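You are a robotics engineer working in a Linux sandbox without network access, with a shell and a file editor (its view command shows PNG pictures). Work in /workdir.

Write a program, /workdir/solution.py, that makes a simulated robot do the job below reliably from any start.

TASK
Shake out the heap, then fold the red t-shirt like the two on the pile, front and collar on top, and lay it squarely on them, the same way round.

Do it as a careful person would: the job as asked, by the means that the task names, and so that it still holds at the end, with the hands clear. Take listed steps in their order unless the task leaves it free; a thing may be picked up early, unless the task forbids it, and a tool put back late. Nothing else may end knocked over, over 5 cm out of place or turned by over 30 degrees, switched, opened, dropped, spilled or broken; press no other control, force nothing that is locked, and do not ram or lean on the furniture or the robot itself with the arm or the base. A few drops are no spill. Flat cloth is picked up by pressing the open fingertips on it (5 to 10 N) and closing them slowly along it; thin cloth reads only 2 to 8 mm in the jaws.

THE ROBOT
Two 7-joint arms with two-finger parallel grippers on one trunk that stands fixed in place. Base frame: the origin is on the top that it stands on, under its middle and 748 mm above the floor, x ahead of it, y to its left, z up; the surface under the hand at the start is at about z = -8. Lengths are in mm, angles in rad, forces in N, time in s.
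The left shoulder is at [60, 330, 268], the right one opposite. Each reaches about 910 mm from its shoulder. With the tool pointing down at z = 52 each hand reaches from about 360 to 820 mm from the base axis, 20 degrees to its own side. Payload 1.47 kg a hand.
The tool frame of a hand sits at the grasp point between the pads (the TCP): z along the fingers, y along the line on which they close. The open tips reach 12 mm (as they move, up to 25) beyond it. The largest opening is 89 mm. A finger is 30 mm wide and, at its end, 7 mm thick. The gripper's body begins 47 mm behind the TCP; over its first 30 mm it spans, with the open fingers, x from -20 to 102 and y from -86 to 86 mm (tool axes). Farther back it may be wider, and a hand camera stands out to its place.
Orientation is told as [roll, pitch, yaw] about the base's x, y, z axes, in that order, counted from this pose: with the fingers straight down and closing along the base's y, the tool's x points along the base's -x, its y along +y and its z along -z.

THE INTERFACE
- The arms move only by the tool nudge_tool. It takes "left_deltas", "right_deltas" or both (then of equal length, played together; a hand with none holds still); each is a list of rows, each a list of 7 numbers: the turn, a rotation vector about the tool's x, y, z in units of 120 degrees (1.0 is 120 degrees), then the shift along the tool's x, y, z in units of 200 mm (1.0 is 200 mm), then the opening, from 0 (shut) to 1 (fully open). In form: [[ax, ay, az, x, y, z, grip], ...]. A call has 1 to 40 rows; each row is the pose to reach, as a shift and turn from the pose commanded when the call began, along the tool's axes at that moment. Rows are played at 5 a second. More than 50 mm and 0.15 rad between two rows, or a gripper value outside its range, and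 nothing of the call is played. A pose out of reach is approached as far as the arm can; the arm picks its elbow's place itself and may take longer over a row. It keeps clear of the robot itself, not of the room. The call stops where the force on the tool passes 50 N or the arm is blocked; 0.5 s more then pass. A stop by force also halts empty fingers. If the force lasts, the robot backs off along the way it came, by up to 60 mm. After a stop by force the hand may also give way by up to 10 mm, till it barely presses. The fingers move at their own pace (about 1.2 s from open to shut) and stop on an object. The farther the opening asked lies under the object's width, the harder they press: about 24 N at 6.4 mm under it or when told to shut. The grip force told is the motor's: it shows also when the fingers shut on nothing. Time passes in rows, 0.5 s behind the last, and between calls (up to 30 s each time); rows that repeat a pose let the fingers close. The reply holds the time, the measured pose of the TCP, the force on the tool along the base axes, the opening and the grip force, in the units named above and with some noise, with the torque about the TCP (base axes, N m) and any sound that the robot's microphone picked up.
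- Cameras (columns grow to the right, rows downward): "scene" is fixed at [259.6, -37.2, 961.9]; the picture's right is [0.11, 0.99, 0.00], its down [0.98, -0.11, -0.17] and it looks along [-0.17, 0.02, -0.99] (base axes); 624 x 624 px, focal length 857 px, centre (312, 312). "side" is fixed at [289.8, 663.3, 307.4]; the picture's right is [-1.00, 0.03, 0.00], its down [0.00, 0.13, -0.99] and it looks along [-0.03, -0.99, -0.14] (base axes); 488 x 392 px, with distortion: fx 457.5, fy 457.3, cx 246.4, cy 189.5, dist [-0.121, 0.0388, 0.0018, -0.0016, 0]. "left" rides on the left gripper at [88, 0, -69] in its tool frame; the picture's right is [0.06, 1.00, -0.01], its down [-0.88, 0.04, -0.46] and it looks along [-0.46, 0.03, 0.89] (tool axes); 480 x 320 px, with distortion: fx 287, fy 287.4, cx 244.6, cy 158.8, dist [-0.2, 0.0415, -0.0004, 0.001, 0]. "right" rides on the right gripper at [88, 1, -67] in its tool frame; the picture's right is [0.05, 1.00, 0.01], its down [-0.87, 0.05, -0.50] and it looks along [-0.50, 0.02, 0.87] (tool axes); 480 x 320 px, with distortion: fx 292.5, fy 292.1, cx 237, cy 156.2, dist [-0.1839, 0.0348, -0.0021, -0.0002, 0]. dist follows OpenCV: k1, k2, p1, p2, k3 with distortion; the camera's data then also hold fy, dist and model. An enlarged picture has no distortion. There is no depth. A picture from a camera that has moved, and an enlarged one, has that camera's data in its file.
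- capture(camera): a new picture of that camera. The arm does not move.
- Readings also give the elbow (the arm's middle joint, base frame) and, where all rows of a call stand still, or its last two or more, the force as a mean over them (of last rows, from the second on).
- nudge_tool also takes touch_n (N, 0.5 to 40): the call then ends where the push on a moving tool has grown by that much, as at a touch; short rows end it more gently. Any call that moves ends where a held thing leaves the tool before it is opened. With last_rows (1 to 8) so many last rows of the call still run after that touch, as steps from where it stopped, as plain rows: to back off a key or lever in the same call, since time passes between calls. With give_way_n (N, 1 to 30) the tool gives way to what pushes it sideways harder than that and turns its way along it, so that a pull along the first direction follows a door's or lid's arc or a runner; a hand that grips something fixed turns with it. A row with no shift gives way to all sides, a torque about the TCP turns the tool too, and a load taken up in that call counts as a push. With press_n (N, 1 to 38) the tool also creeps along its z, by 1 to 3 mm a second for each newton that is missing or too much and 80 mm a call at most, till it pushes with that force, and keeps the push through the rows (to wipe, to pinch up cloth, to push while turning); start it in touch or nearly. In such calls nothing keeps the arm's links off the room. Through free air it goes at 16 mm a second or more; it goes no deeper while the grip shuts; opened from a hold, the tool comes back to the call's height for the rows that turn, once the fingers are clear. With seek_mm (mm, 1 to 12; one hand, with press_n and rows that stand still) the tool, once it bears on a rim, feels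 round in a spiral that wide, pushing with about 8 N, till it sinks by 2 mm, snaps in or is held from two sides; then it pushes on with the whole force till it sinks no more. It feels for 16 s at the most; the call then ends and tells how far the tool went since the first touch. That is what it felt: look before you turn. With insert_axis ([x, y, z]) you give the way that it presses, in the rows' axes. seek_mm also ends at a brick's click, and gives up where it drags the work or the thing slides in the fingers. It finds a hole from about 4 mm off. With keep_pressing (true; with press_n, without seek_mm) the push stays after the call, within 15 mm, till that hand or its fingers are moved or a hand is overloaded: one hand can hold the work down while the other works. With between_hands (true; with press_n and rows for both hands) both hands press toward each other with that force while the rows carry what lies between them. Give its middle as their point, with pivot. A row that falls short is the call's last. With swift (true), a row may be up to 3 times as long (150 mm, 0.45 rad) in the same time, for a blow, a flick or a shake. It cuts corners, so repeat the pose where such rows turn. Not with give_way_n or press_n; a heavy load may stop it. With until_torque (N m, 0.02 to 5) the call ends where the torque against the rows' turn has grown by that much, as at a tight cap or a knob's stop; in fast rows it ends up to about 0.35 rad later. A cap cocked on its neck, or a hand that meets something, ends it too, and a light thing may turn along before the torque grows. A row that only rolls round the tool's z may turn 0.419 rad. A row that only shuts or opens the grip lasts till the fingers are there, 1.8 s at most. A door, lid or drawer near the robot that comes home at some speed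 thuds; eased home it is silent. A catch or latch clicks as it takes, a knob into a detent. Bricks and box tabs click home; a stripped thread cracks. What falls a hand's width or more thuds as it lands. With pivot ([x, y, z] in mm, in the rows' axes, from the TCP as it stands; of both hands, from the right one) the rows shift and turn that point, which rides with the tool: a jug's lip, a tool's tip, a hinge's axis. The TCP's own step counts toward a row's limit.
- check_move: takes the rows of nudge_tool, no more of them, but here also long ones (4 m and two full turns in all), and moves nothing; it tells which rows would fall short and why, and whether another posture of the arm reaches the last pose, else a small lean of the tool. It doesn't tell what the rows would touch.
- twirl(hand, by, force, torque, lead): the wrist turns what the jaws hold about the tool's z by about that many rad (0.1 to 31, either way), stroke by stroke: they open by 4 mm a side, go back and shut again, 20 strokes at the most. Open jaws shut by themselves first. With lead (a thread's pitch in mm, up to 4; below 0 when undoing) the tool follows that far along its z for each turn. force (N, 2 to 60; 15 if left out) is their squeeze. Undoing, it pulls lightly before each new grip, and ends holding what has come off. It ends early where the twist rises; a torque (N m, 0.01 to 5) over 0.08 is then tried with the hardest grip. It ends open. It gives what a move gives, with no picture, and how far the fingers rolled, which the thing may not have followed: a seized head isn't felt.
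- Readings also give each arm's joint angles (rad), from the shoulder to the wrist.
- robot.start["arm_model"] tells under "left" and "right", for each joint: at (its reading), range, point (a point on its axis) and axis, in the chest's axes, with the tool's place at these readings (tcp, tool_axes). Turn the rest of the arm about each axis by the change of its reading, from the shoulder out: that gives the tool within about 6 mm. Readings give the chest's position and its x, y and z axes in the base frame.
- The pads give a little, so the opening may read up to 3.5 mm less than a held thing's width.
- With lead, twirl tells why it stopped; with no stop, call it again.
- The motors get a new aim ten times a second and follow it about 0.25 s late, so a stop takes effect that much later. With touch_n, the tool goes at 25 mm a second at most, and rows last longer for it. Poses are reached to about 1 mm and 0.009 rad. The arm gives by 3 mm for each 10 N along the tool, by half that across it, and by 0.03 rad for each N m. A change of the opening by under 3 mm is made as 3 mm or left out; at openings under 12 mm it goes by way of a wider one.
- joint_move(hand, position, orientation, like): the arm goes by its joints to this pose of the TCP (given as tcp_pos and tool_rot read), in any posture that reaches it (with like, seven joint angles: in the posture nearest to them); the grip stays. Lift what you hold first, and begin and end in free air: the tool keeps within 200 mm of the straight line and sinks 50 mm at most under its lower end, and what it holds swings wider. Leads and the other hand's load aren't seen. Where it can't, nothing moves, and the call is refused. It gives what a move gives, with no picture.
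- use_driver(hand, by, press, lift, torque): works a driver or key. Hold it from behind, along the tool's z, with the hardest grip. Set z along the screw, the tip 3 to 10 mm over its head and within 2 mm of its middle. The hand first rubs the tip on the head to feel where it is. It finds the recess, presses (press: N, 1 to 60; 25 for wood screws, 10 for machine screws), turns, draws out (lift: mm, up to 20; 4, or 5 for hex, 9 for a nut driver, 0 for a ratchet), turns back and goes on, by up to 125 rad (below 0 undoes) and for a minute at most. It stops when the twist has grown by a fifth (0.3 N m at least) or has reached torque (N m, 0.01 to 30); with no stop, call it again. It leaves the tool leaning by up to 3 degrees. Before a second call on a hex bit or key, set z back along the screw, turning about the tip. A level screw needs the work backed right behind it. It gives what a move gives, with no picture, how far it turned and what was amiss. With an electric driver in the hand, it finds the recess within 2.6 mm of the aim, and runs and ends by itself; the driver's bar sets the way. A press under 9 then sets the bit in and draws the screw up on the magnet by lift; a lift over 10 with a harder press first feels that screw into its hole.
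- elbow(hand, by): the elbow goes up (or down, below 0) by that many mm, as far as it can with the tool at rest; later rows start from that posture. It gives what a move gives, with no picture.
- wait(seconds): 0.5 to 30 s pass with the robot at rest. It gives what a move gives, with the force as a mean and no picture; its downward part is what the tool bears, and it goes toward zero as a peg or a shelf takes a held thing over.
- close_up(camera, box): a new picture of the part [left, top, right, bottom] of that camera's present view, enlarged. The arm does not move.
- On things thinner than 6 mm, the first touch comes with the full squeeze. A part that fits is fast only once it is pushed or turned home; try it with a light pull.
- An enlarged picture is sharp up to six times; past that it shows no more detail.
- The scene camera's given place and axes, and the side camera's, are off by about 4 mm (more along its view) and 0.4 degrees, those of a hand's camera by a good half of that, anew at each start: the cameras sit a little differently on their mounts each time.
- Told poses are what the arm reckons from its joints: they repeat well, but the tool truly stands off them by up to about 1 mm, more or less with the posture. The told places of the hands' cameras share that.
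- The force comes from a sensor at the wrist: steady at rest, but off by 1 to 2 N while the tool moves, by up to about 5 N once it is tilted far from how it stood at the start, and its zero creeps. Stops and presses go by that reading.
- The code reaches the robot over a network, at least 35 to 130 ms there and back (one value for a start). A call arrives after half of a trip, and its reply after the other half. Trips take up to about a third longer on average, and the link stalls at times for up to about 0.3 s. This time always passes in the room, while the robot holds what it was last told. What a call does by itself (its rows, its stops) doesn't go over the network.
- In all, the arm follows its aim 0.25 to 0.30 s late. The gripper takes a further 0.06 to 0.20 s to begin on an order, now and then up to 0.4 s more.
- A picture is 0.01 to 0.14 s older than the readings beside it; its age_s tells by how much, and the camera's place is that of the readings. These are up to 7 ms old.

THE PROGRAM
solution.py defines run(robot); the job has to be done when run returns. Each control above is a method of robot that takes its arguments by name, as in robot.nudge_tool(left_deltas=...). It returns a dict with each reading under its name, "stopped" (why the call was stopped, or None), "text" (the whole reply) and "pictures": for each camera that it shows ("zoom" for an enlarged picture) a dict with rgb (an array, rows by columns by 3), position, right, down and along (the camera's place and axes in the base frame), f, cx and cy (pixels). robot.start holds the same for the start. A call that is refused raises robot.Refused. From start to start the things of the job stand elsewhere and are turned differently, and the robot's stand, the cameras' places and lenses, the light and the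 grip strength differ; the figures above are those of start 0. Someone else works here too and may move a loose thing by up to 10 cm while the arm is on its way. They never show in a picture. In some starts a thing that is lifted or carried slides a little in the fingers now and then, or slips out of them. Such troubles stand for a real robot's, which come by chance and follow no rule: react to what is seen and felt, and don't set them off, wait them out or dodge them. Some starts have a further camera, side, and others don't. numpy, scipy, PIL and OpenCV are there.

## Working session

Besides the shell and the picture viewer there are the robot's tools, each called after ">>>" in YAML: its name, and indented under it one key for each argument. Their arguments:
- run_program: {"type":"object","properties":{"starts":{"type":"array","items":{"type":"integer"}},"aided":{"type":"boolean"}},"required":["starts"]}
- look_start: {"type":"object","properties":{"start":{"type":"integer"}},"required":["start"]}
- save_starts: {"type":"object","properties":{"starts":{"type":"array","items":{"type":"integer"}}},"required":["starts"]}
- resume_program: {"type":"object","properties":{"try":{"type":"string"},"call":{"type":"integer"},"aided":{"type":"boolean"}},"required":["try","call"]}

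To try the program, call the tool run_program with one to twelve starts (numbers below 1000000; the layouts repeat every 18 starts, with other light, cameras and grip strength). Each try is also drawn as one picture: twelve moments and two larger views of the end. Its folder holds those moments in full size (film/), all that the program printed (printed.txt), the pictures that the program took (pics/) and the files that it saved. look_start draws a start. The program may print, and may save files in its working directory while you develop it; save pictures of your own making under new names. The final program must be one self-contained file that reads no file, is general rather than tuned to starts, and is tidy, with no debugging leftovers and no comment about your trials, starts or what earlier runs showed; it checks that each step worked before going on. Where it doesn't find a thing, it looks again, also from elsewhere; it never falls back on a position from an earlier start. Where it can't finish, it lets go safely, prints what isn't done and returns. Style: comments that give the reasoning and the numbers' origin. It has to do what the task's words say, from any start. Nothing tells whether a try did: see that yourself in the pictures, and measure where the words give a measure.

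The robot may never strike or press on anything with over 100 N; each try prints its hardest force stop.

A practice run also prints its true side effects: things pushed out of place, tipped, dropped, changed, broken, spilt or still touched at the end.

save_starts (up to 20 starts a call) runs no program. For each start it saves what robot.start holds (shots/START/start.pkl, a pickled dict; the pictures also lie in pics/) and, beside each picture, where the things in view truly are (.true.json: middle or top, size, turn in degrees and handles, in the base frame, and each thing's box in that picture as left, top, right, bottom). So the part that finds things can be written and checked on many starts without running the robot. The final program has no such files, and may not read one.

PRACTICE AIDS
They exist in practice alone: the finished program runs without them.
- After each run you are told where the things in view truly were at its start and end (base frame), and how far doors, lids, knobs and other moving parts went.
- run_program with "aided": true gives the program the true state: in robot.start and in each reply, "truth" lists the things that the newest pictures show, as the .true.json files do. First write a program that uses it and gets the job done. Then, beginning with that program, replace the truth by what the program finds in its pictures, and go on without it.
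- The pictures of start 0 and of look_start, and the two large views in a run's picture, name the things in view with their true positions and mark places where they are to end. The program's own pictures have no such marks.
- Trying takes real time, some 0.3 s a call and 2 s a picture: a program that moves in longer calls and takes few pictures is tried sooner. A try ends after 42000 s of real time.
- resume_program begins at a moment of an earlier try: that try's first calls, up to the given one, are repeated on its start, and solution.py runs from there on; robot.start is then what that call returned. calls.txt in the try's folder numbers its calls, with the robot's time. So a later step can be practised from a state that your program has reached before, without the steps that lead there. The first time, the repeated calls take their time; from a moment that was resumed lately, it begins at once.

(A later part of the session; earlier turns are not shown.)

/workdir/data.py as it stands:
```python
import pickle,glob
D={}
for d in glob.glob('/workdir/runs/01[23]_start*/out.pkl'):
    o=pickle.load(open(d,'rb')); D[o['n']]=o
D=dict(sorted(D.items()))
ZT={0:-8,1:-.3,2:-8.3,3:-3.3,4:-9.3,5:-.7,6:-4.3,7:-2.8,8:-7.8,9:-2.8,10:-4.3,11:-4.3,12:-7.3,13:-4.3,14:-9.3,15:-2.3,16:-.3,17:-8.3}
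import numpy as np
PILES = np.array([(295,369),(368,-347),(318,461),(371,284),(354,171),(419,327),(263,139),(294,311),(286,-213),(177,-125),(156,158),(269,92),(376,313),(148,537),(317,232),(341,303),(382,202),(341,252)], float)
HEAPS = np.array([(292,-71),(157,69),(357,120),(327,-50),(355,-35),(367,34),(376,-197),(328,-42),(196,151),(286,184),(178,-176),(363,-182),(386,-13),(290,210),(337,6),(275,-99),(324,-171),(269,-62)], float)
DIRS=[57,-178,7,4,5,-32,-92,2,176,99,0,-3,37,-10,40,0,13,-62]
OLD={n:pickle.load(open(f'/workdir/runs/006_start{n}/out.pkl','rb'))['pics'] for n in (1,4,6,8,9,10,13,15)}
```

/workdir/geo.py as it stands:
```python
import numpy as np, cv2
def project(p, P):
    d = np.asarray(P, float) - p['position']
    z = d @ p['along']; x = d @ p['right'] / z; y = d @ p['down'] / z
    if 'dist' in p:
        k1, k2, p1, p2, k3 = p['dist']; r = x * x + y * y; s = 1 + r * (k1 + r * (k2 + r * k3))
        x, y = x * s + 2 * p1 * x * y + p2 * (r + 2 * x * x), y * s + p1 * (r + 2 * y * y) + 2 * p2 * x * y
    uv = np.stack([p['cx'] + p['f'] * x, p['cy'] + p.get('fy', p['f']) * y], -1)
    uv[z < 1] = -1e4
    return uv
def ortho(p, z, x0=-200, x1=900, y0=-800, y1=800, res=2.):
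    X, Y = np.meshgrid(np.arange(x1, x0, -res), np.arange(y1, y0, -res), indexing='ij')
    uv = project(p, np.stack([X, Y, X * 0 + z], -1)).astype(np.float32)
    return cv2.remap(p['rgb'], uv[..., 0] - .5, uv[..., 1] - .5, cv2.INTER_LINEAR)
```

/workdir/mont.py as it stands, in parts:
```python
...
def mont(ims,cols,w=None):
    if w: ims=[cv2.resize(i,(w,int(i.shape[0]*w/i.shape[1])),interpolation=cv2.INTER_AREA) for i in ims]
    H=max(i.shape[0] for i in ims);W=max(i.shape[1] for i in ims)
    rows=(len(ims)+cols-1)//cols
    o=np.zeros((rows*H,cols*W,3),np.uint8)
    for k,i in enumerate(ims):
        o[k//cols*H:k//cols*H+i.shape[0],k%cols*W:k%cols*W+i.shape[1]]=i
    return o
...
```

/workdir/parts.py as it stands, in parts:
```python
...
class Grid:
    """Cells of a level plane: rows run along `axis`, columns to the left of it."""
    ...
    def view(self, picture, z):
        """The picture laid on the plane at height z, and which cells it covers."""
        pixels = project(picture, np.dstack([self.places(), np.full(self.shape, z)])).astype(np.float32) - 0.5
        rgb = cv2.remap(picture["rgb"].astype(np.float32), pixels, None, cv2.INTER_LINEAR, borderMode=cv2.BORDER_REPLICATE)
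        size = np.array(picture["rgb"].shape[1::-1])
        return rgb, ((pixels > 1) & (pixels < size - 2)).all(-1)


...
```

```bash
cd /workdir && sed -n 1,330p src/e_job.py
```

```text
# ---------------------------------------------------------------- looking

class Eyes:
    """Looks straight down with a hand's camera: seen so, the height of the cloth hardly shifts
    its outline, and these cameras are the best calibrated ones."""

    def __init__(self, robot, arms, room):
        self.robot, self.arms, self.room = robot, arms, room
        self.mounts = {}
        for hand in HANDS:
            picture, axes = self.capture(hand), tool_axes(arms.pose[hand])
            self.mounts[hand] = ((picture["position"] - np.array(robot.start[hand + "_tcp_pos"])) @ axes,
                                 picture["along"] @ axes)

    def capture(self, hand):
        self.hand, self.picture = hand, self.robot.capture(camera=hand)["pictures"][hand]
        return self.picture

    def view_pose(self, hand, middle, height, yaw):
        """The fingers fill the picture's lower corners, so `middle` is put 0.09 rad above its centre."""
        eye, gaze = self.mounts[hand]
        pose = np.array([0, 0, 0, yaw, 0, 0, FULL_OPEN])
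        slant = (tool_axes(pose) @ gaze)[:2]
        pose[4:6] = np.arcsin(norm(slant)) * unit(slant)
        axes = tool_axes(pose)
        pose[:3] = [*(middle + 0.09 * height * heading(yaw)), height] - axes @ eye - tcp_offset(pose, axes)
        return pose

    def views(self, hand, middle, height):
        way = middle - SHOULDER[hand][:2]
        options = np.array(list(itertools.product((0, 50, 100), angle_of(way) + np.arange(0.3, 6, 0.25))))
        poses = np.array([self.view_pose(hand, middle, height - lower, yaw) for lower, yaw in options])
        return Choices(hand, poses, options[:, 0] / 15 + norm(way) / 200, self.room, spare=30)

    def look(self, middle, height):
        """A picture from over that place, or from as near to it as an arm safely gets."""
        for place in np.linspace(middle, (300, 0), 6):
            views = {hand: self.views(hand, place, height) for hand in HANDS}
            hand = min(HANDS, key=lambda h: views[h].cost[0])
            if views[hand].cost[0] < AWKWARD:
                break
        self.arms.open_wide()
        self.arms.reach({hand: views[hand].poses[0], OTHER[hand]: PARKED[OTHER[hand]]})
        return self.capture(hand)

    def enlarge(self, places, z, margin):
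        """A close-up, within the last picture, of these places and `margin` mm round them."""
        picture = self.picture
        pixels = project(picture, np.column_stack([places, np.full(len(places), z)]))
        size = np.array(picture["rgb"].shape[1::-1])
        need = np.ptp(pixels, axis=0) + 2 * margin * picture["f"] / (picture["position"][2] - z)
        half = size * min((need / size).max(), 0.95) / 2
        middle = np.clip((pixels.min(0) + pixels.max(0)) / 2, half, size - half)
        box = np.concatenate([middle - half, middle + half]).round().astype(int).tolist()
        return self.robot.close_up(camera=self.hand, box=box)["pictures"]["zoom"]

    def overviews(self):
        """Ever more pictures of the bench: first of its middle, then from either side."""
        self.arms.open_wide()
        self.arms.reach({h: self.view_pose(h, np.array([375, 210 * SIDE[h]]), 700, PI) for h in HANDS})
        pictures = [self.capture(hand) for hand in HANDS]
        yield pictures
        for place in ((280, 560), (280, -560), (300, 0)):
            pictures.append(self.look(np.array(place, float), 620))
            yield pictures

    def red_in(self, picture, z, grid):
        rgb, seen = grid.view(picture, z)
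        mask = red_cloth(rgb, seen & self.room.on_bench(grid.places()), grid.cell)
        # Even a tight heap covers more than a hand's span squared.
        return Outline(grid, mask) if mask is not None and mask.sum() * grid.cell ** 2 > 120 ** 2 else None

    def shirt_places(self, guess):
        if guess is not None:
            yield guess
        for pictures in self.overviews():
            found = [self.red_in(picture, self.room.level + 20, self.room.grid) for picture in pictures[-2:]]
            if any(found):
                yield max(filter(None, found), key=lambda outline: outline.area).middle

    def shirt(self, guess, z, height):
        """The red shirt's outline, taken to lie at height z."""
        for place in self.shirt_places(guess):
            for _ in range(3):
                rough = self.red_in(self.look(place, height), z, Grid(place, 480, 3.0))
                if rough is None:
                    break
                if norm(rough.middle - place) < 55:
                    return self.red_in(self.enlarge(rough.edge, z, 45), z, Grid(rough.middle, 350)) or rough
                place = rough.middle
        raise Impossible("the red shirt is nowhere to be seen")

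    def yellow_places(self, pictures):
        """Where the pile may be, likeliest first. The grain of wood leads by a few grey levels."""
        grid, places = self.room.grid, self.room.grid.places()
        shown = [grid.view(picture, self.room.level + 30) for picture in pictures]
        lead = np.max([yellow_lead(grid, rgb, seen & self.room.on_bench(places)) for rgb, seen in shown], 0)
        lead[places[..., 0] < 50] = 0       # behind the robot's feet
        for _ in range(3):
            if lead.max() > 6:
                place = places.reshape(-1, 2)[lead.argmax()]
                lead[norm(places - place) < 150] = 0
                yield place

    def pile(self, place, top=None):
        """The pile's top shirt and its height, or None. The outline is that of the shirt's
        rounded sides, 8 mm under its top. Two folded shirts are about 35 mm high."""
        z = self.room.level + 35 if top is None else top
        for _ in range(2):
            self.look(place, 500)
            picture = self.enlarge([place], z, 185)
            pile = find_pile(picture, z - 8, place)
            if pile is None or norm(pile.outline.middle - place) < 40:
                break
            place = pile.outline.middle
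        if pile is not None and top is None:
            hand = self.hand
            self.arms.move({hand: [shifted(self.arms.pose[hand], 140 * unit((330, 0) - place + (0, 150 * SIDE[hand])))]})
            self.capture(hand)
            z = matching_height(picture, self.enlarge([place], z, 185), pile.outline.middle, z + np.arange(-20, 31))
            pile = find_pile(picture, z - 8, pile.outline.middle)
        return pile and (pile, z)

    def collar_error(self):
        """How far the collar's end of a half-laid packet lies to the left of the pile's. The
        hanging half hides the far side from each camera, so each judges its own side. An edge
        that is not seen counts as lying right."""
        pile, errors = self.room.pile, []
        grid = Grid(pile.at(pile.length - 5), (60, 160), axis=pile.up)
        starts = pile.at(pile.length - np.arange(45.0, 60.0))       # just under the shoulders
        for hand in HANDS:
            rgb, seen = grid.view(self.capture(hand), self.room.pile_top + 14)      # halfway up its sides
            red = redness(blur(rgb, 1)) * seen
            mask = largest_part(red > max(0.11, 0.42 * np.percentile(red, 90)))
            if mask.sum() < 1500:
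                continue
            side = np.sign(dot(self.arms.pose[hand][:2] - pile.hem, pile.across))
            outward = side * pile.across
            reach = Outline(grid, mask).reach(starts, outward)
            shown = grid.read(1.0 * seen, starts + (reach[:, None] + 4) * outward) * (reach > 0) > 0.5
            error = reach[shown].max(initial=0) - pile.outline.reach(starts, outward).max()
            if shown.mean() > 0.6 and abs(error) < 45:      # else the hanging half is in the way
                errors.append(side * error)
        say('   sides', errors)  #D
        return np.mean(errors or 0)


# ---------------------------------------------------------------- handling the cloth

class Hands:
    """Carries out pairs of tracks."""

    def __init__(self, arms, eyes, room):
        self.arms, self.eyes, self.room = arms, eyes, room
        self.deeper = 0         # after a miss, the next pinch is set this much farther in

    def holding(self):
        """Pinched cloth reads 2 mm or more, empty jaws 0."""
        return [hand for hand in HANDS if self.arms.pose[hand][6] == 0 and self.arms.width(hand) > 0.9]

    def touch_bench(self, shirt_middle):
        """The bench's height, felt at a bare place. The robot stands within about 1 cm of it."""
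        room, arms = self.room, self.arms
        places = Grid((390, 0), (120, 480), 20.0).places().reshape(-1, 2)
        clear = np.minimum(room.margin(places), norm(places - shirt_middle) - 200)
        merits = np.minimum(clear, 90) - abs(norm(abs(places) - SHOULDER["left"][:2]) - 370) / 10
        for _ in range(3):
            place = places[merits.argmax()]
            hand = "left" if place[1] > 0 else "right"
            pose = np.array([*place, 20, PI + angle_of(place - SHOULDER[hand][:2]), 0, 0, 40])
            pose = Choices(hand, pose + np.outer(np.linspace(-2.4, 2.4, 9), np.eye(7)[3]), 0.0, room, spare=40).poses[0]
            arms.reach({hand: shifted(pose, up=130), OTHER[hand]: PARKED[OTHER[hand]]})
            arms.move({hand: [pose]})
            arms.play({hand: [shifted(pose, up=-1.5 * k) for k in range(1, 36)]}, touch_n=3)
            level = arms.pose[hand][2]
            arms.move({hand: [shifted(pose, up=130)]})
            if -26 < level < 12:
                return level
            merits[norm(places - place) < 150] -= 1000
        raise Setback("the bench's top was not felt")

    def approach(self, grips, tracks):
        """Bring the hands over their first Stations, in a way that lets them reach all others.
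        Gives each hand's Grip and poses. The controller's check does not know that the elbows are
        raised on the way, so if no plan passes it, an easy one is taken all the same."""
        plans = itertools.takewhile(lambda item: item[0] < UNSAFE, plan_tracks(tracks, self.room))
        doubted = []
        for cost, plan in itertools.chain(itertools.islice(plans, 4), doubted):
            say('plan', cost and round(cost), {h: p[[0, -3]].round(2).tolist() for h, p in plan.items()})  #D
            first = {hand: poses[0] for hand, poses in plan.items()}
            self.arms.reach(stand_off(first, self.room, 140))
            own = {hand: min(grips, key=lambda g: norm(g.middle - first[hand][:2])) for hand in HANDS}
            paths = {h: [first[h], shifted(first[h], own[h].held - own[h].middle), *plan[h][1:]] for h in HANDS}
            if cost is None or self.arms.can(paths):
                self.arms.move({hand: [shifted(pose, up=75)] for hand, pose in first.items()}, 25)
                return own, plan
            if cost < AWKWARD:
                doubted.append((None, plan))
        raise Setback("the arms cannot do that where the shirt lies")

    def pinch(self, outline, grips, tracks):
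        """Press the open fingertips on the cloth and close them along it. Gives the plan."""
        arms, (grips, plan) = self.arms, self.approach(grips, tracks)
        for hand in HANDS:
            moved = drift(self.eyes.capture(hand), plan[hand][0][2] + 6, outline, plan[hand][0][:2], 70, redness)
            say('drift', moved)  #D
            if norm(moved) > 25:
                raise Missed("the shirt has been moved")
        arms.move({hand: [shifted(plan[hand][0], -self.deeper * grip.out, up, grip.opening + 2 * self.deeper)
                          for up in (20, 4)] for hand, grip in grips.items()})
        rows = {hand: [shifted(pose, (grips[hand].held - grips[hand].middle) * k, opening=pose[6] * (1 - k))
                       for k in (0, 0, 0, 0, 0.25, 0.5, 0.75, 1, 1)] for hand, pose in arms.pose.items()}
        closed = arms.play(rows, press_n=9.5 if self.deeper else 7)
        arms.trail = [{hand: shifted(pose, up=12) for hand, pose in arms.pose.items()}]
        if not closed or len(self.holding()) < 2:
            self.deeper = min(self.deeper + 4, 8)
            raise Missed("a pinch came up empty")
        self.deeper = 0
        return plan

    def follow(self, plan, first, last, stride):
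        self.arms.move({hand: poses[first:last] for hand, poses in plan.items()}, stride)
        if len(self.holding()) < 2:
            raise Missed("the shirt slipped out of the fingers")

    def travel(self, plan, first, last, period):
        """Carry hanging cloth in a whole number of its swings (`period` rows), so that it ends still."""
        way = max(norm(np.diff(poses[first - 1:last, :3], axis=0)).sum() for poses in plan.values())
        self.follow(plan, first, last, max(way, 1) / (period * np.ceil(max(way, 1) / (36 * period))))

    def stretch(self, plan, most):
        """Draw the hands apart until the cloth is taut, then ease it."""
        arms = self.arms
        apart, planned = (plan["left"][k, :2] - plan["right"][k, :2] for k in (TAUT - 1, TAUT))
        rows = {hand: [] for hand in HANDS}
        for span, (hand, poses) in itertools.product(np.linspace(norm(apart), most, 25)[1:], plan.items()):
            share = np.clip((span - norm(apart)) / max(norm(planned) - norm(apart), (most - norm(apart)) / 2), 0, 1)
            pose = poses[TAUT - 1] + share * (poses[TAUT] - poses[TAUT - 1]) * [0, 0, 0, 0, 1, 1, 0]
            rows[hand].append(shifted(pose, SIDE[hand] * unit(apart) * (span - norm(apart)) / 2))
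        clear = arms.clear_poses(rows)
        if clear:
            arms.play({hand: rows[hand][:clear] for hand in HANDS}, touch_n=4)
            arms.move({h: [shifted(arms.pose[h], -SIDE[h] * unit(apart) * 8)] for h in HANDS})

    def shake(self):
        arms = self.arms
        arms.play({h: [shifted(arms.pose[h], up=up) for up in (-25, 30, -35, 30, -35, 0)] for h in HANDS}, swift=True)

    def release(self, plan):
        """The fingers take about 0.6 s to open, so the first three rows are short."""
        paths = {}
        for hand, (*_, down, swept, risen) in plan.items():
            way = unit(swept[:2] - down[:2])
            paths[hand] = [shifted(down, way * by, (swept[2] - down[2]) * by / 16, share * swept[6])
                           for by, share in ((3, 0.6), (8, 1), (16, 1))]
            paths[hand] += [swept, risen]
        self.arms.move(paths)
        self.withdraw()

    def withdraw(self):
        arms = self.arms
        up = np.clip(self.room.level + 170 - min(pose[2] for pose in arms.pose.values()), 0, 120)
        arms.move({hand: [pose] for hand, pose in stand_off(arms.pose, self.room, up).items()})

    def one_hand(self, stations):
        """Bring the hand that is better placed over the first Station. Gives it, and its poses at
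        those Stations that it reaches with ease."""
        ways = [(hand, [station.choices(hand, turn * PI, self.room) for station in stations])
                for hand in HANDS for turn in range(-1, 4)]
        hand, way = min(ways, key=lambda way: sum(min(choices.cost[0], 30) for choices in way[1]))
        poses = [choices.poses[0] for choices in way if choices.cost[0] < 30]
        if poses:
            self.arms.reach(stand_off({hand: poses[0], OTHER[hand]: shifted(PARKED[OTHER[hand]], up=-150)}, self.room, 150))
            self.arms.move({hand: [shifted(poses[0], up=100)]}, 15)
        return hand, poses

    def slide(self, body, top, by, turn=0.0):
        """Shift and turn folded cloth under two pressed fingertips. Their pads hold on the cloth,
        and its layers on each other, better than it does on the bench."""
        arms, lead = self.arms, PAR['lead']
        hand, poses = self.one_hand([
            Station(body.outline.middle + k * by + lead * heading(angle_of(by) + (k - 0.5) * turn), top + 10,
                    angle_of(by) + PI / 2 + (k - 0.5) * turn, 85, pressing=True) for k in (0, 1)])
        if len(poses) < 2:
            raise Setback("no hand can slide that")
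        arms.move({hand: poses[:1]})
        arms.play({hand: [poses[0]] * 16}, press_n=PAR['press'])
        count = int(max(norm(by) / 14, abs(turn) / 0.07)) + 2
        path = np.linspace(poses[0], poses[1], count)[[*range(count), -1]]
        arms.play({hand: [shifted(pose, up=arms.pose[hand][2] - pose[2]) for pose in path]}, press_n=PAR['press'])
        arms.move({hand: [shifted(arms.pose[hand], up=60)]}, 20)
        self.withdraw()

    def tuck_in(self, body):
        """Push back a sleeve's end that sticks out over the strip's side. Tells if there was one."""
        along, over = ((body.outline.edge - body.hem) @ np.array([body.up, body.across]).T).T
        k = (abs(over) * (along > body.length / 3)).argmax()
        if abs(over[k]) < body.width / 2 + 11:
            return False
        # The fingers rise over the strip's own edge, which is some 10 mm thick.
        path = (abs(over[k]) + 18, 3), (body.width / 2 + 12, 5), (body.width / 2, 13), (body.width / 2 - 25, 17)
        hand, poses = self.one_hand([Station(body.at(along[k], np.sign(over[k]) * off), self.room.level + up,
                                             angle_of(body.across), pressing=True) for off, up in path])
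        say('tuck', along[k], over[k], len(poses))  #D
        if len(poses) == len(path):
            self.arms.move({hand: [shifted(poses[0], up=20), *poses, shifted(poses[-1], up=60)]}, [40, 15, 15, 15, 15, 40])
        if poses:
            self.withdraw()
        return len(poses) == len(path)

    def pat(self, body):
        """Pat the air out of the shirt on the pile. Fingertips that go down to just under the
        pile's former top press with about 5 N."""
        places = [body.at(along * body.length, over * body.width) for along, over in (
            (0.3, -0.27), (0.3, 0), (0.3, 0.27), (0.62, 0.27), (0.62, 0), (0.62, -0.27), (0.46, -0.14), (0.46, 0.14))]
        z = max(self.room.pile_top - PAR['pat'], self.room.level + 22)
        hand, poses = self.one_hand([Station(place, z, angle_of(body.up), 34, pressing=True) for place in places])
        if poses:
            self.arms.move({hand: [shifted(pose, up=up) for pose in poses for up in (70, 30, 0, 0, 35, 70)]})
            self.withdraw()

    def let_go(self):
        """After a setback: take what is held back the way it came, open the fingers and rise."""
        arms = self.arms
        with contextlib.suppress(Setback, arms.robot.Refused):
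            if self.holding():
                arms.move({hand: [poses[hand] for poses in reversed(arms.trail)] for hand in HANDS}, 46)
        with contextlib.suppress(Setback, arms.robot.Refused):
            arms.move({h: [shifted(pose, up=up, opening=max(pose[6], 36)) for up in (2, 2, 60)]
                       for h, pose in arms.pose.items()})
```

```bash
cd /workdir && sed -n 331,620p src/e_job.py; cat src/z_dev.py; cat var.py; cat sl.py; cat devlog.py
```

```text
            self.withdraw()


# ---------------------------------------------------------------- the job

class Job:
    """The steps of the task. Each begins with a look, which also checks the step before it."""

    def __init__(self, robot):
        self.room = Room()
        self.arms = Arms(robot, self.room)
        self.eyes = Eyes(robot, self.arms, self.room)
        self.hands = Hands(self.arms, self.eyes, self.room)
        self.place = None           # where the shirt is thought to lie
        self.stacking = None        # how it is to go on the pile
        self.shaken = False
        self.chance = np.random.default_rng(0)

    def get_bearings(self):
        room, eyes = self.room, self.eyes
        for pictures in eyes.overviews():
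            room.survey(pictures)
            heaps = [eyes.red_in(picture, 20, room.grid) for picture in pictures]
            pile = any(heaps) and next(filter(None, map(eyes.pile, eyes.yellow_places(pictures[-2:]))), None)
            if pile:
                break
        else:
            raise Impossible("the heap and the pile were not both found")
        room.set_pile(*pile)
        self.place = max(filter(None, heaps), key=lambda outline: outline.area).middle
        room.level = self.hands.touch_bench(self.place)
        cost, self.stacking = plan_stacking(room)
        say('room', room.level, room.depth, 'pile', room.pile.outline.middle, np.degrees(angle_of(room.pile.up)), room.pile.width, room.pile.length, room.pile_top, 'stacking', cost, self.stacking)  #D
        # A t-shirt is folded to a little over half its width, and in half lengthwise.
        self.width, self.length = 1.8 * room.pile.width, 2 * room.pile.length

    def see(self, thickness=4, height=650):
        outline = self.eyes.shirt(self.place, self.room.level + thickness, height)
        self.place = outline.middle
        return outline

    def persist(self, step, *arguments):
        """A step whose pinch missed is begun anew."""
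        for _ in range(4):
            try:
                return step(*arguments)
            except Missed as miss:
                print(f"Trying again: {miss}.")
                self.hands.let_go()
        raise Setback("the cloth could not be pinched")

    def shake_out(self, outline, body, ends):
        """Lift the shirt by two tips, draw it taut, shake it and lay it out. Gives where they end."""
        def opening(grips):
            return plan_opening([g.held for g in grips], grips[0].out + grips[1].out, 1.3 * self.width,
                                self.width, self.length, room, functools.partial(lay_tracks, grips))

        room, hands = self.room, self.hands
        pairs = tip_pairs(find_tips(outline, room), body, ends, self.width, self.chance)[:8]
        if not pairs:
            raise Impossible("the shirt has no two tips that can be taken")
        # A tip of a heap may be curled up and needs a long bite; a short one takes fewer layers.
        ways = [(AWKWARD * rank + handicap, grips) for rank, pair in enumerate(pairs)
                for handicap, grips in tip_grips(pair, 42 if ends is None else 32)]
        grips = cheapest(ways, lambda grips: best_cost([[grip.press(room.level)] for grip in grips], room),
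                         lambda grips: opening(grips)[0], usual=30)[1]
        tracks = opening(grips)[1]
        say('tips', [g.held for g in grips])  #D
        plan = hands.pinch(outline, grips, tracks)
        order = sorted(HANDS, key=lambda hand: norm(plan[hand][0, :2] - grips[0].middle))
        hands.follow(plan, 1, TAUT, 45)
        hands.stretch(plan, max(1.6 * self.width, norm(grips[0].held - grips[1].held) + 40))
        hands.shake()
        self.shaken = True
        # The span tells how far the shirt hangs, so the rest is planned anew.
        now = dict(self.arms.pose)
        held, jaws = np.array([now[h][:2] for h in HANDS]), [now[h][3] + PI / 2 for h in HANDS]
        pointing = plan["left"][-1, :2] - plan["left"][SINKING, :2]
        tracks = plan_opening(held, pointing, norm(held[0] - held[1]), self.width, self.length, room,
                              functools.partial(laying, held, jaws), now)[1]
        plan = next(plan_tracks(tracks, room, now))[1]
        self.lay(plan, 1)
        return np.array([plan[hand][LETTING_GO, :2] for hand in order])

    def lay(self, plan, first):
        self.hands.travel(plan, first, SINKING, 5.45)       # a hanging shirt swings once in 1.1 s
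        self.place = np.mean([poses[[SINKING, LETTING_GO], :2] for poses in plan.values()], (0, 1))
        self.hands.follow(plan, SINKING, LETTING_GO + 1, [27, 30, 40, 40, 14])
        self.hands.release(plan)

    def lay_by_hem(self, body, flip):
        grips = hem_grips(body)
        cost, place, tracks = plan_spreading(grips, flip, self.width, self.length, self.stacking, self.room)
        say('spreading', flip, cost, place)  #D
        plan = self.hands.pinch(body.outline, grips, tracks)
        self.hands.follow(plan, 1, 3, 45)
        self.hands.travel(plan, 3, TAUT + 1, 5.45)
        self.hands.shake()
        self.shaken = True
        self.lay(plan, TAUT + 1)

    def face_up(self, body, z):
        picture = self.eyes.enlarge([body.at(body.length - 35)], z, 95)
        score, off = neckline(picture, z, body)
        say('neckline', score, off)  #D
        return score > NECKLINE_SHOWS

    def best_pull(self, body):
        """How far the shirt has to be pulled for all folds to be within reach, or None."""
        size = body.width, body.length
        cost, (_, _, pull) = cheapest(with_pulls(0, (body.hem, body.up), *size, self.room),
                                      *folding_costs(*size, self.stacking, self.room, body=body))
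        say('folding cost', cost, pull)  #D
        return pull if cost < UNSAFE else None

    def spread(self):
        """Get the shirt to lie flat and face down, at a place where it can be folded: a hold by
        the sleeves straightens its hem, and one by the hem then opens its top. Gives its Body and
        the pull that it needs."""
        ends, by_hem = None, 0
        for attempt in range(24):
            tag('spread')  #D
            if attempt > PAR['loops']: break  #D
            try:
                outline = self.see()
                body = find_body(outline, 0.82 * self.width, 1.2 * self.width)
                # Rolled edges and wrinkles make it smaller; but its size is only reckoned from the pile's.
                least = 0.96 - 0.003 * attempt
                hem_straight = body is not None and body.width > least * self.width and body.roughness < 12
                flat = hem_straight and body.length > least * self.length and lies_flat(body)
                face_up = flat and self.face_up(body, self.room.level + 4)
                say('body', body and (body.hem, body.up, body.width, body.length, body.roughness, collar_middle(body), body.top(np.linspace(-.6, .6, 13) * body.width)), flat, face_up)  #D
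                pull = self.best_pull(body) if flat and self.shaken and not face_up else None
                if pull is not None:
                    return body, pull
                if hem_straight and by_hem < 2 + 3 * flat:
                    ends, by_hem = None, by_hem + 1
                    self.lay_by_hem(body, face_up)
                else:
                    ends, by_hem = self.shake_out(outline, body, ends), 0
            except Setback as setback:
                print(f"Trying again: {setback}.")
                self.hands.let_go()
                by_hem += -1 if isinstance(setback, Missed) else 5      # else it would fail the same way
        raise Impossible("the shirt would not lie flat")

    def turn_over(self, outline, ways):
        plan = self.hands.pinch(outline, *easiest(ways, self.room)[1])
        self.hands.follow(plan, 1, LETTING_GO + 1, 32)
        self.hands.release(plan)

    def expect(self, up, width, length, thickness=4, height=650):
        """Look at the shirt, which should by now be an oblong of about that size."""
        outline = self.see(thickness, height)
        body = folded_body(outline, up, 0.8 if width < 1.1 * self.room.pile.width else 0.5)
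        say('expect', width, length, 'got', body.hem, body.up, body.width, body.length, body.roughness, overhang(body))  #D
        if abs(body.width - width) > 30 or abs(body.length - length) > 35 or body.roughness > 16:
            raise Setback("a fold did not lie as it should")
        return body

    def fold_first_side(self, up, side, pull):
        tag('side')  #D
        body = self.expect(up, self.width, self.length)
        self.turn_over(body.outline, side_folds(body, side, first_crease(body, side, self.room), self.room, pull))
        self.place = self.place + (pull - 30) * side * body.across

    def fold_second_side(self, up, side):
        body = self.expect(up, (self.width + strip_widths(self.room)[1]) / 2, self.length)
        self.turn_over(body.outline, side_folds(body, side, second_crease(body, side, self.room), self.room))

    def fold_hem(self, up):
        tag('strip')  #D
        body = self.expect(up, strip_widths(self.room)[1], self.length, 7)
        for _ in range(2):
            if self.hands.tuck_in(body):
                body = self.expect(up, strip_widths(self.room)[1], self.length, 7)
        self.turn_over(body.outline, hem_folds(body, self.room))
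        self.place = body.at(0.75 * body.length)

    def fold(self, up, pull):
        self.persist(self.fold_first_side, up, near_side(up), pull)
        self.persist(self.fold_second_side, up, -near_side(up))
        self.persist(self.fold_hem, up)

    def stack(self, up):
        room, hands = self.room, self.hands
        tag('pile')  #D
        pile = self.eyes.pile(room.pile.outline.middle, room.pile_top)
        if pile:
            room.set_pile(*pile)
        tag('packet')  #D
        packet = self.expect(up, strip_widths(room)[1], room.pile.length, 12, 500)
        plan = hands.pinch(packet.outline, *easiest(carries(packet, self.stacking, room), room)[1])
        hands.follow(plan, 1, 3, 40)
        hands.travel(plan, 3, SINKING, 3.9)       # the packet swings once in 0.8 s
        tag('hang')  #D
        for hand in HANDS:
            moved = drift(self.eyes.capture(hand), room.pile_top - 8, room.pile.outline, room.pile.outline.middle, 170, yellowness)
            say('pile drift', moved)  #D
            if norm(moved) > 15:
                raise Missed("the pile has been moved")
        plan = self.aim_collar(plan)
        hands.follow(plan, HALF_DOWN + 1, LETTING_GO + 1, [30, 14])
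        hands.release(plan)
        self.place = room.pile.outline.middle

    def aim_collar(self, plan):
        """Lay the packet's collar half down and look. One pinch often takes more cloth than the
        other, so that it lands askew: it is then lifted and laid again. Gives the amended plan."""
        pile, hands = self.room.pile, self.hands
        plan = {hand: poses[SINKING - 1:] for hand, poses in plan.items()}
        hands.follow(plan, 1, HALF_DOWN + 1, [20, 30, 36])
        for _ in range(2):
            tag('half')  #D
            aside = self.eyes.collar_error()
            say('collar error', round(aside))  #D
            if abs(aside) < 8:
                break
            fold = np.mean([poses[LETTING_GO, :2] for poses in plan.values()], 0)
            amended = ({hand: turned(poses, fold, -part * aside / (0.7 * pile.length)) for hand, poses in plan.items()}
                       for part in (1, 0.7, 0.4))
            better = next((paths for paths in amended if self.arms.clear_poses(paths) == len(paths["left"]) and self.arms.can(paths)), None)
            if better is None:
                break
            hands.follow({hand: [*plan[hand][2::-1], better[hand][0]] for hand in HANDS}, 0, None, [36, 30, 20, 5])
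            plan = better
            hands.follow(plan, 1, HALF_DOWN + 1, [20, 30, 36])
        else:  #D
            say('collar error', round(self.eyes.collar_error()))  #D
        return plan

    def inspect(self):
        """What is amiss with the shirt on the pile, if anything."""
        pile, z = self.room.pile, self.room.pile_top + 10
        tag('final')  #D
        body = folded_body(self.see(z - self.room.level, 500), pile.up)
        ways = np.array([pile.up, -pile.up, pile.across, -pile.across]).T
        edges = (body.outline.edge @ ways).max(0) - (pile.outline.edge @ ways).max(0)
        face_up = self.face_up(body, z)
        print('edges', edges.round(), 'size', round(body.width), round(body.length), 'turn', np.degrees(wrap(angle_of(body.up) - angle_of(pile.up))).round(), 'over', round(overhang(body)), 'rough', round(body.roughness, 1), face_up)  #D
        if abs(edges).max() > 25:
            return "its edges are not on the pile's"
        if overhang(body) > 15:
            return "a part of it sticks out"
        return None if face_up else "its collar does not show"

    def unstack(self):
        room, hands = self.room, self.hands
        tag('unstack')  #D
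        packet = folded_body(self.see(room.pile_top + 10 - room.level, 500), room.pile.up)
        plan = hands.pinch(packet.outline, *plan_unstacking(packet, room))
        hands.follow(plan, 1, 3, 40)
        self.lay(plan, 3)

    def work(self):
        """Gives what is amiss with the shirt on the pile at the end, if anything."""
        self.get_bearings()
        for tries_left in reversed(range(PAR['tries'])):
            try:
                body, pull = self.spread()
                self.fold(body.up, pull)
                self.persist(self.stack, body.up)
            except Setback as setback:
                print(f"Starting over: {setback}.")
                self.hands.let_go()
                continue
            tag('fin0'); self.see(self.room.pile_top + 10 - self.room.level, 500)  #D
            self.hands.pat(self.room.pile)
            fault = self.inspect()
            fault = fault or (PAR['redo'] and tries_left and 'forced')  #D
            if not fault or not tries_left:
                return fault
            print(f"Starting over: {fault}.")
            try:
                self.persist(self.unstack)
            except Setback:
                self.hands.let_go()
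                return fault
        raise Impossible("the shirt could not be folded")


def run(robot):
    job = Job(robot)
    try:
        fault = job.work()
        print(f"The shirt is on the pile, but {fault}." if fault else "The red shirt lies folded on the pile.")
    except (Impossible, Setback, robot.Refused) as reason:
        job.hands.let_go()
        print(f"The red shirt is not folded and on the pile: {reason}.")


_run = run
def run(robot):
    global say, tag
    import traceback
    r = Logged(robot); say = r.say
    def tag(t): r.tag = t
    rng = np.random.default_rng(int(abs(sum(robot.start['left_tcp_pos'])) * 10))
    pick = {k: v[rng.integers(len(v))] for k, v in VAR.items()}
    PAR.update(pick); say('VAR', pick)
    try: _run(r)
    except Exception:
        s = traceback.format_exc(); say(s); print(s[-300:])
    say('END', time.time() - r.t0)
VAR = dict(hem_rise=[14], rise=[16], pat=[6])
PAR.update(tries=1, loops=5)
VAR = dict(hem_rise=[14])
PILES = [[295, 369], [368, -347], [318, 461], [371, 284], [354, 171], [419, 327], [263, 139], [294, 311], [286, -213], [177, -125], [156, 158], [269, 92], [376, 313], [148, 537], [317, 232], [341, 303], [382, 202], [341, 252]]
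def work(self):
    global plan_stacking
    plan_stacking = lambda room: (0, None)
    self.get_bearings(); room = self.room
    layout = int(norm(np.array(PILES) - room.pile.outline.middle).argmin())
    press, lead, turn = {13: (6, 30, 0), 0: (3, 30, 0), 3: (10, 30, 0), 4: (6, 0, 0), 5: (6, 55, 0), 7: (15, 30, 0), 12: (6, 0, 1.0), 14: (10, 20, 1.0), 15: (10, 55, 0), 16: (4, 20, 1.0), 17: (10, 0, 0), 2: (3, 55, 0)}[layout]
    PAR.update(press=press, lead=lead); home = room.pile
    by = np.array([140., -50]) if layout == 13 else np.array([20., -130]) if layout not in (4, 14) else np.array([130., 20])
    tag('there'); self.hands.slide(home, room.pile_top, by, turn)
    p = self.eyes.pile(home.outline.middle + by, room.pile_top)
    if p: print('there', (p[0].outline.middle - home.outline.middle - by).round(), np.degrees(wrap(angle_of(p[0].up) - angle_of(home.up) - turn)).round(), round(p[0].width - home.width), round(p[0].length - home.length))
    b = p[0] if p else home.moved(by)
    tag('back'); self.hands.slide(b, room.pile_top, home.outline.middle - b.outline.middle, wrap(angle_of(home.up) - angle_of(b.up)))
    p = self.eyes.pile(home.outline.middle, room.pile_top)
    if p: print('back', (p[0].outline.middle - home.outline.middle).round(), np.degrees(wrap(angle_of(p[0].up) - angle_of(home.up))).round(), round(p[0].width - home.width), round(p[0].length - home.length))
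    return f'TEST {press, lead, turn}'
Job.work = work
import time, pickle, sys
KEYS = [[317.5, 43.1, 369.3], [318.6, 35.2, 369.7], [530.5, 82.3, 351.5], [318.6, 32.6, 369.6], [388.0, 49.8, 293.1], [378.1, 100.6, 350.2], [383.2, 79.9, 311.7], [387.5, 56.4, 282.2], [383.7, 73.4, 337.6], [446.0, 124.6, 270.8], [317.5, 43.7, 369.5], [376.6, 109.9, 342.5]]
def variant(robot): return int(np.argmin(np.linalg.norm(np.array(KEYS) - robot.start['left_tcp_pos'], axis=1)))
class Logged:
    def __init__(s, robot):
        s.r = robot; s.start = robot.start; s.Refused = robot.Refused; s.t0 = time.time(); s.f = open('log.txt', 'w'); s.pics = []; s.tag = ''
        s.truth = {t['name']: t for t in robot.start.get('truth', [])}
        np.set_printoptions(precision=2, suppress=True, linewidth=200)
    def say(s, *a): print(*a, file=s.f, flush=True)
    def __getattr__(s, name):
        def call(**kw):
            f = sys._getframe(1); who = []
            while f and f.f_code.co_name != 'run': who.append(f.f_code.co_name); f = f.f_back
            who = '<'.join(w for w in who if w not in ('play', 'move', '<genexpr>', '<lambda>'))[:40]
            try: l = getattr(s.r, name)(**kw)
            except s.Refused as e:
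                s.say('REFUSED', name, who, e); raise
            s.truth.update({t['name']: t for t in l.get('truth', [])})
            if name == 'check_move': s.say('   check', who, l['text'][:260])
            elif l.get('pictures'):
                p = dict(next(iter(l['pictures'].values()))); p['tag'] = s.tag + '_' + kw['camera'] + ('Z' if name == 'close_up' else ''); p['truth'] = dict(s.truth); p['who'] = who
                t = s.truth.get('red t-shirt', {})
                s.say('   pic', len(s.pics), p['tag'], who, {k: t[k] for k in ('own_corners', 'neck', 'lies_open', 'top_z') if k in t})
                s.pics.append(p); pickle.dump(s.pics, open('pics.pkl', 'wb'))
            else:
                hs = [h for h in HANDS if h + '_deltas' in kw or kw.get('hand') == h]
                s.say(f"[{time.time()-s.t0:.0f}s t={l['t']:.1f}] {who}", (l['stopped'] or '')[:100], *[f"| {h[0]} {np.round(l[h+'_tcp_pos']).astype(int)} F{l[h+'_force']} w{l[h+'_gripper_width']} el{np.round(l[h+'_elbow']).astype(int)} j7 {l[h+'_joint angles'][6]:.1f}" for h in hs], *[x[:200] for x in l['text'].split('\n') if 'short' in x])
            return l
        return call
```

```bash
cd /workdir && cat fin.py && cat lg.sh && cat t4.py && cat t21.py && ls runs | tail -14
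```

```text
# fin.py RUNGLOBS [w] [cols] [tags]: packet/final views turned collar-up, with the pile's outline
import sys,pickle,glob,cv2,numpy as np
from parts import *; from mont import mont
w=int(sys.argv[2]) if len(sys.argv)>2 else 320; cols=int(sys.argv[3]) if len(sys.argv)>3 else 4
tags=(sys.argv[4] if len(sys.argv)>4 else 'final').split(',')
ims=[]
for d in sorted(sum((glob.glob(f'runs/{g}') for g in sys.argv[1].split(',')),[]),key=lambda d:(d[:8],int(d.split('start')[1].split('_')[0]))):
    P=pickle.load(open(d+'/pics.pkl','rb')); L=[l for l in open(d+'/log.txt') if l.startswith('room')]
    if not L: continue
    t=L[0].replace('[',' ').replace(']',' ').split(); lev=float(t[1]); mid=np.array([float(t[4]),float(t[5])]); top=float(t[9])
    pp=[p for p in P if p['who'].startswith('enlarge<pile')][-1]; pile=find_pile(pp,top-8,mid)
    for tg in tags:
        Q=[p for p in P if p['who'].startswith('enlarge<shirt') and p['tag'].startswith(tg)]
        pass
    for tg,p in [(tg,p) for p in P for tg in tags if p['who'].startswith('enlarge<shirt') and p['tag'].startswith(tg)]:
        if tg.startswith('fin'): g=Grid(pile.outline.middle,150,300/(w-1),-pile.up); z=top+10
        else:
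            z=lev+8; ray=p['along']+(240-p['cx'])/p['f']*p['right']+(160-p['cy'])/p['f']*p['down']; c=(p['position']+ray*(z-p['position'][2])/ray[2])[:2]
            h=150 if tg=='packet' else 260
            up=[l for l in open(d+'/log.txt') if l.startswith('expect')][-1].replace('[',' ').replace(']',' ').split(); up=unit(np.array([float(up[6]),float(up[7])]))
            g=Grid(c,h,2*h/(w-1),-up)
        im=g.view(p,z)[0]; im=np.ascontiguousarray(np.clip(im*min(2,235/np.percentile(im[w//3:2*w//3,w//3:2*w//3,0],90)),0,255).astype(np.uint8)[:,:,::-1]); im=cv2.resize(im,(w,w))
        if tg.startswith('fin'): cv2.polylines(im,[(((pile.outline.edge-g.origin)@g.axes.T/g.cell)[:,::-1]).round().astype(np.int32)],True,(0,255,0),1)
        cv2.putText(im,d.split('start')[1]+' '+tg,(3,14),0,.5,(255,255,255),1); ims.append(im)
cv2.imwrite('tmp/a.png',mont(ims,cols))
#!/bin/bash
# lg.sh run pattern : condensed log
grep -E "${2:-^(room|opening|span|spreading|plan|body|neck|folding|expect|REFUSED)|stopped|short}" /workdir/runs/$1/log.txt | sed -E 's/np.float64//g; s/array//g; s/([0-9]\.[0-9]{2})[0-9]+/\1/g; s/([0-9]{2})\.[0-9]*/\1/g; s/[()]//g; s/ +/ /g; s/, /,/g' | cut -c1-${3:-230}
from data import D,ZT,PILES,HEAPS; from rooms import *; import time,sys; from mont import mont
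from multiprocessing import Pool
np.set_printoptions(precision=0,suppress=True,linewidth=200)
O=pickle.load(open('tmp/ov.pkl','rb'))
def room(n):
    k=n%18; r=Room(); r.survey(O[n]['ov']); r.set_pile(find_pile(O[n]['pile'][-1],ZT[k]+27,PILES[k]) or find_pile(O[n]['pile'][0],ZT[k]+27,PILES[k]),ZT[k]+35); r.level=ZT[k]; return r
def heap(n):
    k=n%18
    if k in D: g=Grid(HEAPS[k],330); return Outline(g,red_cloth(*g.view(D[k]['heapZ'],ZT[k]+4),1.))
    return outline_of(room_of('runs/021_start351')[1][0],ZT[k]+4)
def f(n):
    t=time.time(); r=room(n); c,st=plan_stacking(r); s=f'{n}/{n%18} stack {c:.0f} {np.array(st[0])} {st[1:]}'
    G=tip_grips(tip_pairs(find_tips(heap(n),r),None,None,320,None)[0],42)[0][1]
    c,tr=plan_opening([g.held for g in G],G[0].out+G[1].out,416,320,436,r,functools.partial(lay_tracks,G))
    e=np.array([t_[-3].pose[:2] for t_ in tr]); up=unit(tr[0][-1].pose[:2]-e[0]); a=e.mean(0)-250*up
    s+=f' | open {c:.0f} {a} {np.degrees(angle_of(up)):.0f} {time.time()-t:.0f}s'
    G=[Grip(a+k*143*left_of(up),-up,24,8) for k in (1,-1)]
    c,pl,tr=plan_spreading(G,False,320,436,st,r)
    s+=f' | spread {c:.0f} (lay {best_cost(tr,r):.0f} fold {np.array([f(pl) for f in folding_costs(320,436,st,r)])} crowd {crowding(SHIRT_SHAPE,*pl[:2],320,436,r):.0f}) {pl[0]} {np.degrees(angle_of(pl[1])):.0f} pull {pl[2]} {time.time()-t:.0f}s'
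    print(s,flush=True)
    g=Grid((380,0),(420,660),3.2); X=g.places(); A,B=(g.view(p,0)[0] for p in O[n]['ov'])
    im=np.where(X[...,1:]>0,A,B); m=r.margin(X)<0; im[m]=im[m]*.5+[0,30,110]; im=im.astype(np.uint8)
    for P,col in ((figure(SHIRT_SHAPE,*pl[:2],320,436),(255,255,255)),(cv2.convexHull(np.float32([*e,a+160*left_of(up),a-160*left_of(up)]))[:,0],(0,255,0))): cv2.polylines(im,[((P-g.origin)/g.cell)[:,::-1].astype(np.int32)],True,col)
    im=im[::-1,::-1,::-1].copy(); cv2.putText(im,str(n),(3,14),0,.5,(255,255,255),1); return im
if __name__=='__main__': cv2.imwrite('tmp/a.png',mont(Pool(2).map(f,[int(a) for a in sys.argv[1:]],1),4))
from t4 import *
n=int(sys.argv[1]); r=room(n); c,st=plan_stacking(r); print(r.depth,np.degrees(angle_of(r.ahead)),c,st)
pl=free_places(SHIRT_SHAPE,320,436,r,lambda up:0); pin=folding_costs(320,436,st,r,1); ful=folding_costs(320,436,st,r)
def g(a):
    P=sorted([p for p in pl if abs(wrap(angle_of(p[1][1])-np.radians(a)))<.01],key=lambda p:p[0])[:3]; out=[]
    for h,(hem,up) in P:
        if h<500:
            best=min(((hh,q,np.array([f(q) for f in pin])) for hh,q in with_pulls(h,(hem,up),320,436,r)),key=lambda x:x[0]+x[2].sum())
            out.append((best[0]+best[2].sum(),f'{a} crowd {h:.0f} {best[0]:.0f} {hem} pull {best[1][2]} pinch {best[2]}',best[1]))
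    if not out: return f'{a} crowd {P[0][0]:.0f} {P[0][1][0]}'
    b=min(out,key=lambda x:x[0]); return b[1]+f' full {np.array([f(b[2]) for f in ful])}'
if __name__=='__main__':
    print('\n'.join(Pool(2).map(g,range(0,360,20),1)))
    G=Grid((300,-20),(340,520),1.3); X=G.places(); A,B=(G.view(p,0)[0] for p in O[n]['ov'])
    im=np.where(X[...,1:]>0,A,B); m=r.margin(X)<0; im[m]=im[m]*.7+[0,20,70]; im[(abs(wrap(X,100))<.66).any(-1)]=255; cv2.imwrite('tmp/a.png',im.astype(np.uint8)[::-1,::-1,::-1])
021_start352
021_start354
021_start356
021_start357
021_start358
022_start0
022_start12
022_start13
022_start14
022_start15
022_start3
022_start4
022_start5
022_start7
```

```bash
cd /workdir && cat fake2.py && cat ed.py && cat st.py
```

```text
# dry run for python errors: reaches every row, replays outlines
import pickle,sys,numpy as np,time
from scipy.spatial.transform import Rotation as Rot
import parts as P; from parts import *; from data import D; from fake import Fake
np.set_printoptions(precision=1,suppress=True,linewidth=220)
class F2(Fake):
    def nudge_tool(s,**kw):
        l=Fake.nudge_tool(s,**kw); l['stopped']=None
        for h in HANDS:
            a=Arms.__new__(Arms); a.reading=l; l[h+'_joint angles']=list(arm_shape(h,a.measured(h,40))[1])
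        if kw.get('touch_n')==3:
            l['stopped']='touch'; h=[h for h in HANDS if h+'_deltas' in kw][0]; l[h+'_tcp_pos'][2]=-3.3+tip_reach(40)
        return l
    def joint_move(s,hand,position,orientation,like):
        l=dict(s.l); l[hand+'_tcp_pos']=position; l[hand+'_tool_rot']=orientation; l[hand+'_joint angles']=like; l['stopped']=None; s.l=l; return l
    def elbow(s,**k): print('elbow'); return s.l
    def capture(s,camera):
        s.n=getattr(s,'n',0)+1
        return {'pictures':{camera:s.start['pictures'][camera] if s.n<3 or camera=='side' else D[3]['survey_'+camera]}}
    def close_up(s,camera,box): return {'pictures':{'zoom':D[3]['pileZ']}}
st=pickle.load(open('shots/3/start.pkl','rb'))
pics={p['tag']:p for p in pickle.load(open('runs/009_start39/pics.pkl','rb'))}
seq=[D[3]['heapZ']]+[pics[k] for k in ('laid1_rightZ','laid2_rightZ','laid2_rightZ','laid2_rightZ','sides_rightZ','half_rightZ','final_leftZ','final_leftZ')]
def see(self,thickness=4,height=650):
    self.eyes.look(self.place,height); k=len(seq); o=self.eyes.red_in(seq.pop(0),thickness-3,Grid([360,50],450))
    if k==5: o=Outline(o.grid,o.mask&(o.grid.places()[...,1]>-150))
    self.place=o.middle; return o
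P.strip_widths=lambda r:np.array([180.,186]); Job.see=see; P.drift=lambda *a:np.zeros(2); P.say=lambda *a: print(*[x for x in a if not isinstance(x,dict)])
ce=Eyes.collar_error; Eyes.collar_error=lambda s:(ce(s),12)[1]
t=time.time(); run(F2(st,[])); print(time.time()-t)
import glob
def F(k): return glob.glob(f'/workdir/src/{k}_*.py')[0]
def sub(k,a,b):
    f=F(k); s=open(f).read(); assert s.count(a)==1,(f,a,s.count(a)); open(f,'w').write(s.replace(a,b))
def cut(k,a,b,new):
    """replace from a up to (not including) b"""
    f=F(k); s=open(f).read(); assert s.count(a)==1,(f,a,s.count(a)); i=s.index(a); j=s.index(b,i+1) if b else len(s); open(f,'w').write(s[:i]+new+s[j:])
# st.py RUNGLOB [width] : one row per run, ortho views of every shirt look
import sys,pickle,glob,cv2,numpy as np
from geo import *; from mont import mont
w=int(sys.argv[2]) if len(sys.argv)>2 else 220; cols=int(sys.argv[3]) if len(sys.argv)>3 else 7
skip=(sys.argv[4] if len(sys.argv)>4 else '').split(',')
ims=[]
for d in sorted(sum((glob.glob(f'runs/{g}') for g in sys.argv[1].split(',')),[])):
    P=[p for p in pickle.load(open(d+'/pics.pkl','rb')) if p['who'].startswith('enlarge<shirt')][1:]
    P=[p for i,p in enumerate(P) if not (i and p['tag'].startswith('side') and P[i-1]['tag'].startswith('spread')) and p['tag'].split('_')[0] not in skip]
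    for p in P:
        ray=p['along']+(240-p['cx'])/p['f']*p['right']+(160-p['cy'])/p['f']*p['down']; z=35 if 'final' in p['tag'] else 0
        c=p['position']+ray*(z-p['position'][2])/ray[2]; h=170 if p['tag'][:3] in('pac','fin') else 290
        im=np.ascontiguousarray(ortho(p,z,c[0]-h,c[0]+h,c[1]-h,c[1]+h,2*h/w)[:w,:w,::-1]); cv2.putText(im,f"{d.split('start')[1]} {p['tag'].split('_')[0]} {c[0]:.0f},{c[1]:.0f}",(3,12),0,.4,(255,255,255),1); ims.append(im)
    if len(sys.argv)<6: ims+=[np.zeros((w,w,3),np.uint8)]*(-len(ims)%cols)
cv2.imwrite('tmp/a.png',mont(ims,cols))
```

```bash
cd /workdir && cat > t22.py <<'EOF'
import sys,pickle,glob,cv2,numpy as np
from parts import *; from mont import mont
ims=[]
for n in (13,5,0,2):
    P=pickle.load(open(f'runs/022_start{n}/pics.pkl','rb'))
    Q=[p for p in P if p['who'].startswith('enlarge<pile')]
    for tg in ('_','there','back'):
        p=[q for q in Q if q['tag'].startswith(tg)]
        p=p[0] if tg=='_' else p[-1]
        z=25; ray=p['along']+(240-p['cx'])/p['f']*p['right']+(160-p['cy'])/p['f']*p['down']; c=(p['position']+ray*(z-p['position'][2])/ray[2])[:2]
        g=Grid(c,190,380/279,(-1,0)); im=np.ascontiguousarray(g.view(p,z)[0].astype(np.uint8)[:,:,::-1]); im=cv2.resize(im,(280,280))
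        cv2.putText(im,f'{n} {tg}',(3,14),0,.5,(255,255,255),1); ims.append(im)
cv2.imwrite('tmp/a.png',mont(ims,6))
EOF
OMP_NUM_THREADS=1 python3 t22.py; grep -h -A3 -i "side effect\|true" runs/022_start13/printed.txt | head -20; cat runs/022_start13/printed.txt | head
```

```text
The red shirt is not folded and on the pile: stopped in row 3 (left hand): the held thing left the tool; the commanded pose is now the measured one.Traceback (most recent call last):
  File "/workdir/t22.py", line 9, in <module>
    p=p[0] if tg=='_' else p[-1]
                           ~^^^^
IndexError: list index out of range
```

View /workdir/tmp/a.png

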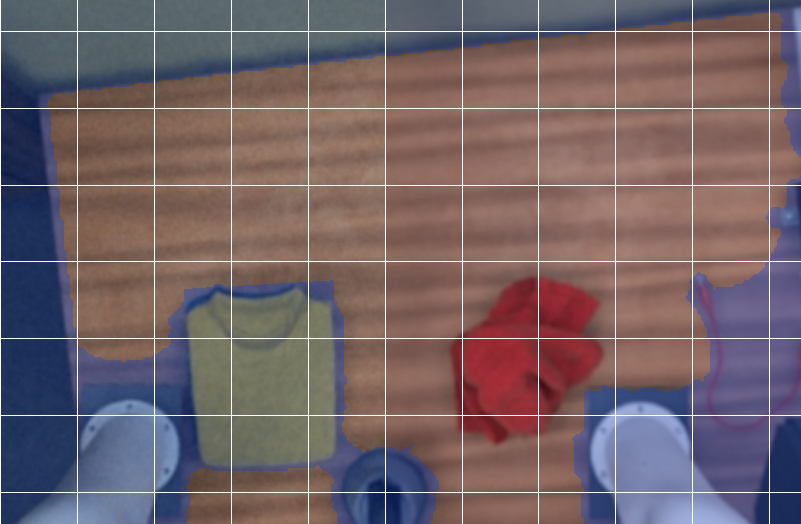

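```bash
cd /workdir && sed -i "s/        p=p\[0\] if tg/        if not p: ims.append(np.zeros((280,280,3),np.uint8)); continue\n        p=p[0] if tg/" t22.py && OMP_NUM_THREADS=1 python3 t22.py; for n in 13 5 0 2; do cat runs/022_start$n/printed.txt; done
```

```text
The red shirt is not folded and on the pile: stopped in row 3 (left hand): the held thing left the tool; the commanded pose is now the measured one.
there [ 1. 11.] 0.0 -5 3
back [ 1. -6.] 1.0 -8 0
The shirt is on the pile, but TEST (6, 55, 0).
there [-2.  9.] -0.0 -4 -6
back [  3. -20.] -5.0 -5 -6
The shirt is on the pile, but TEST (3, 30, 0).Traceback (most recent call last):
  File "/workdir/t22.py", line 5, in <module>
    P=pickle.load(open(f'runs/022_start{n}/pics.pkl','rb'))
                  ~~~~^^^^^^^^^^^^^^^^^^^^^^^^^^^^^^^^^^^^
FileNotFoundError: [Errno 2] No such file or directory: 'runs/022_start2/pics.pkl'
cat: runs/022_start2/printed.txt: No such file or directory
```

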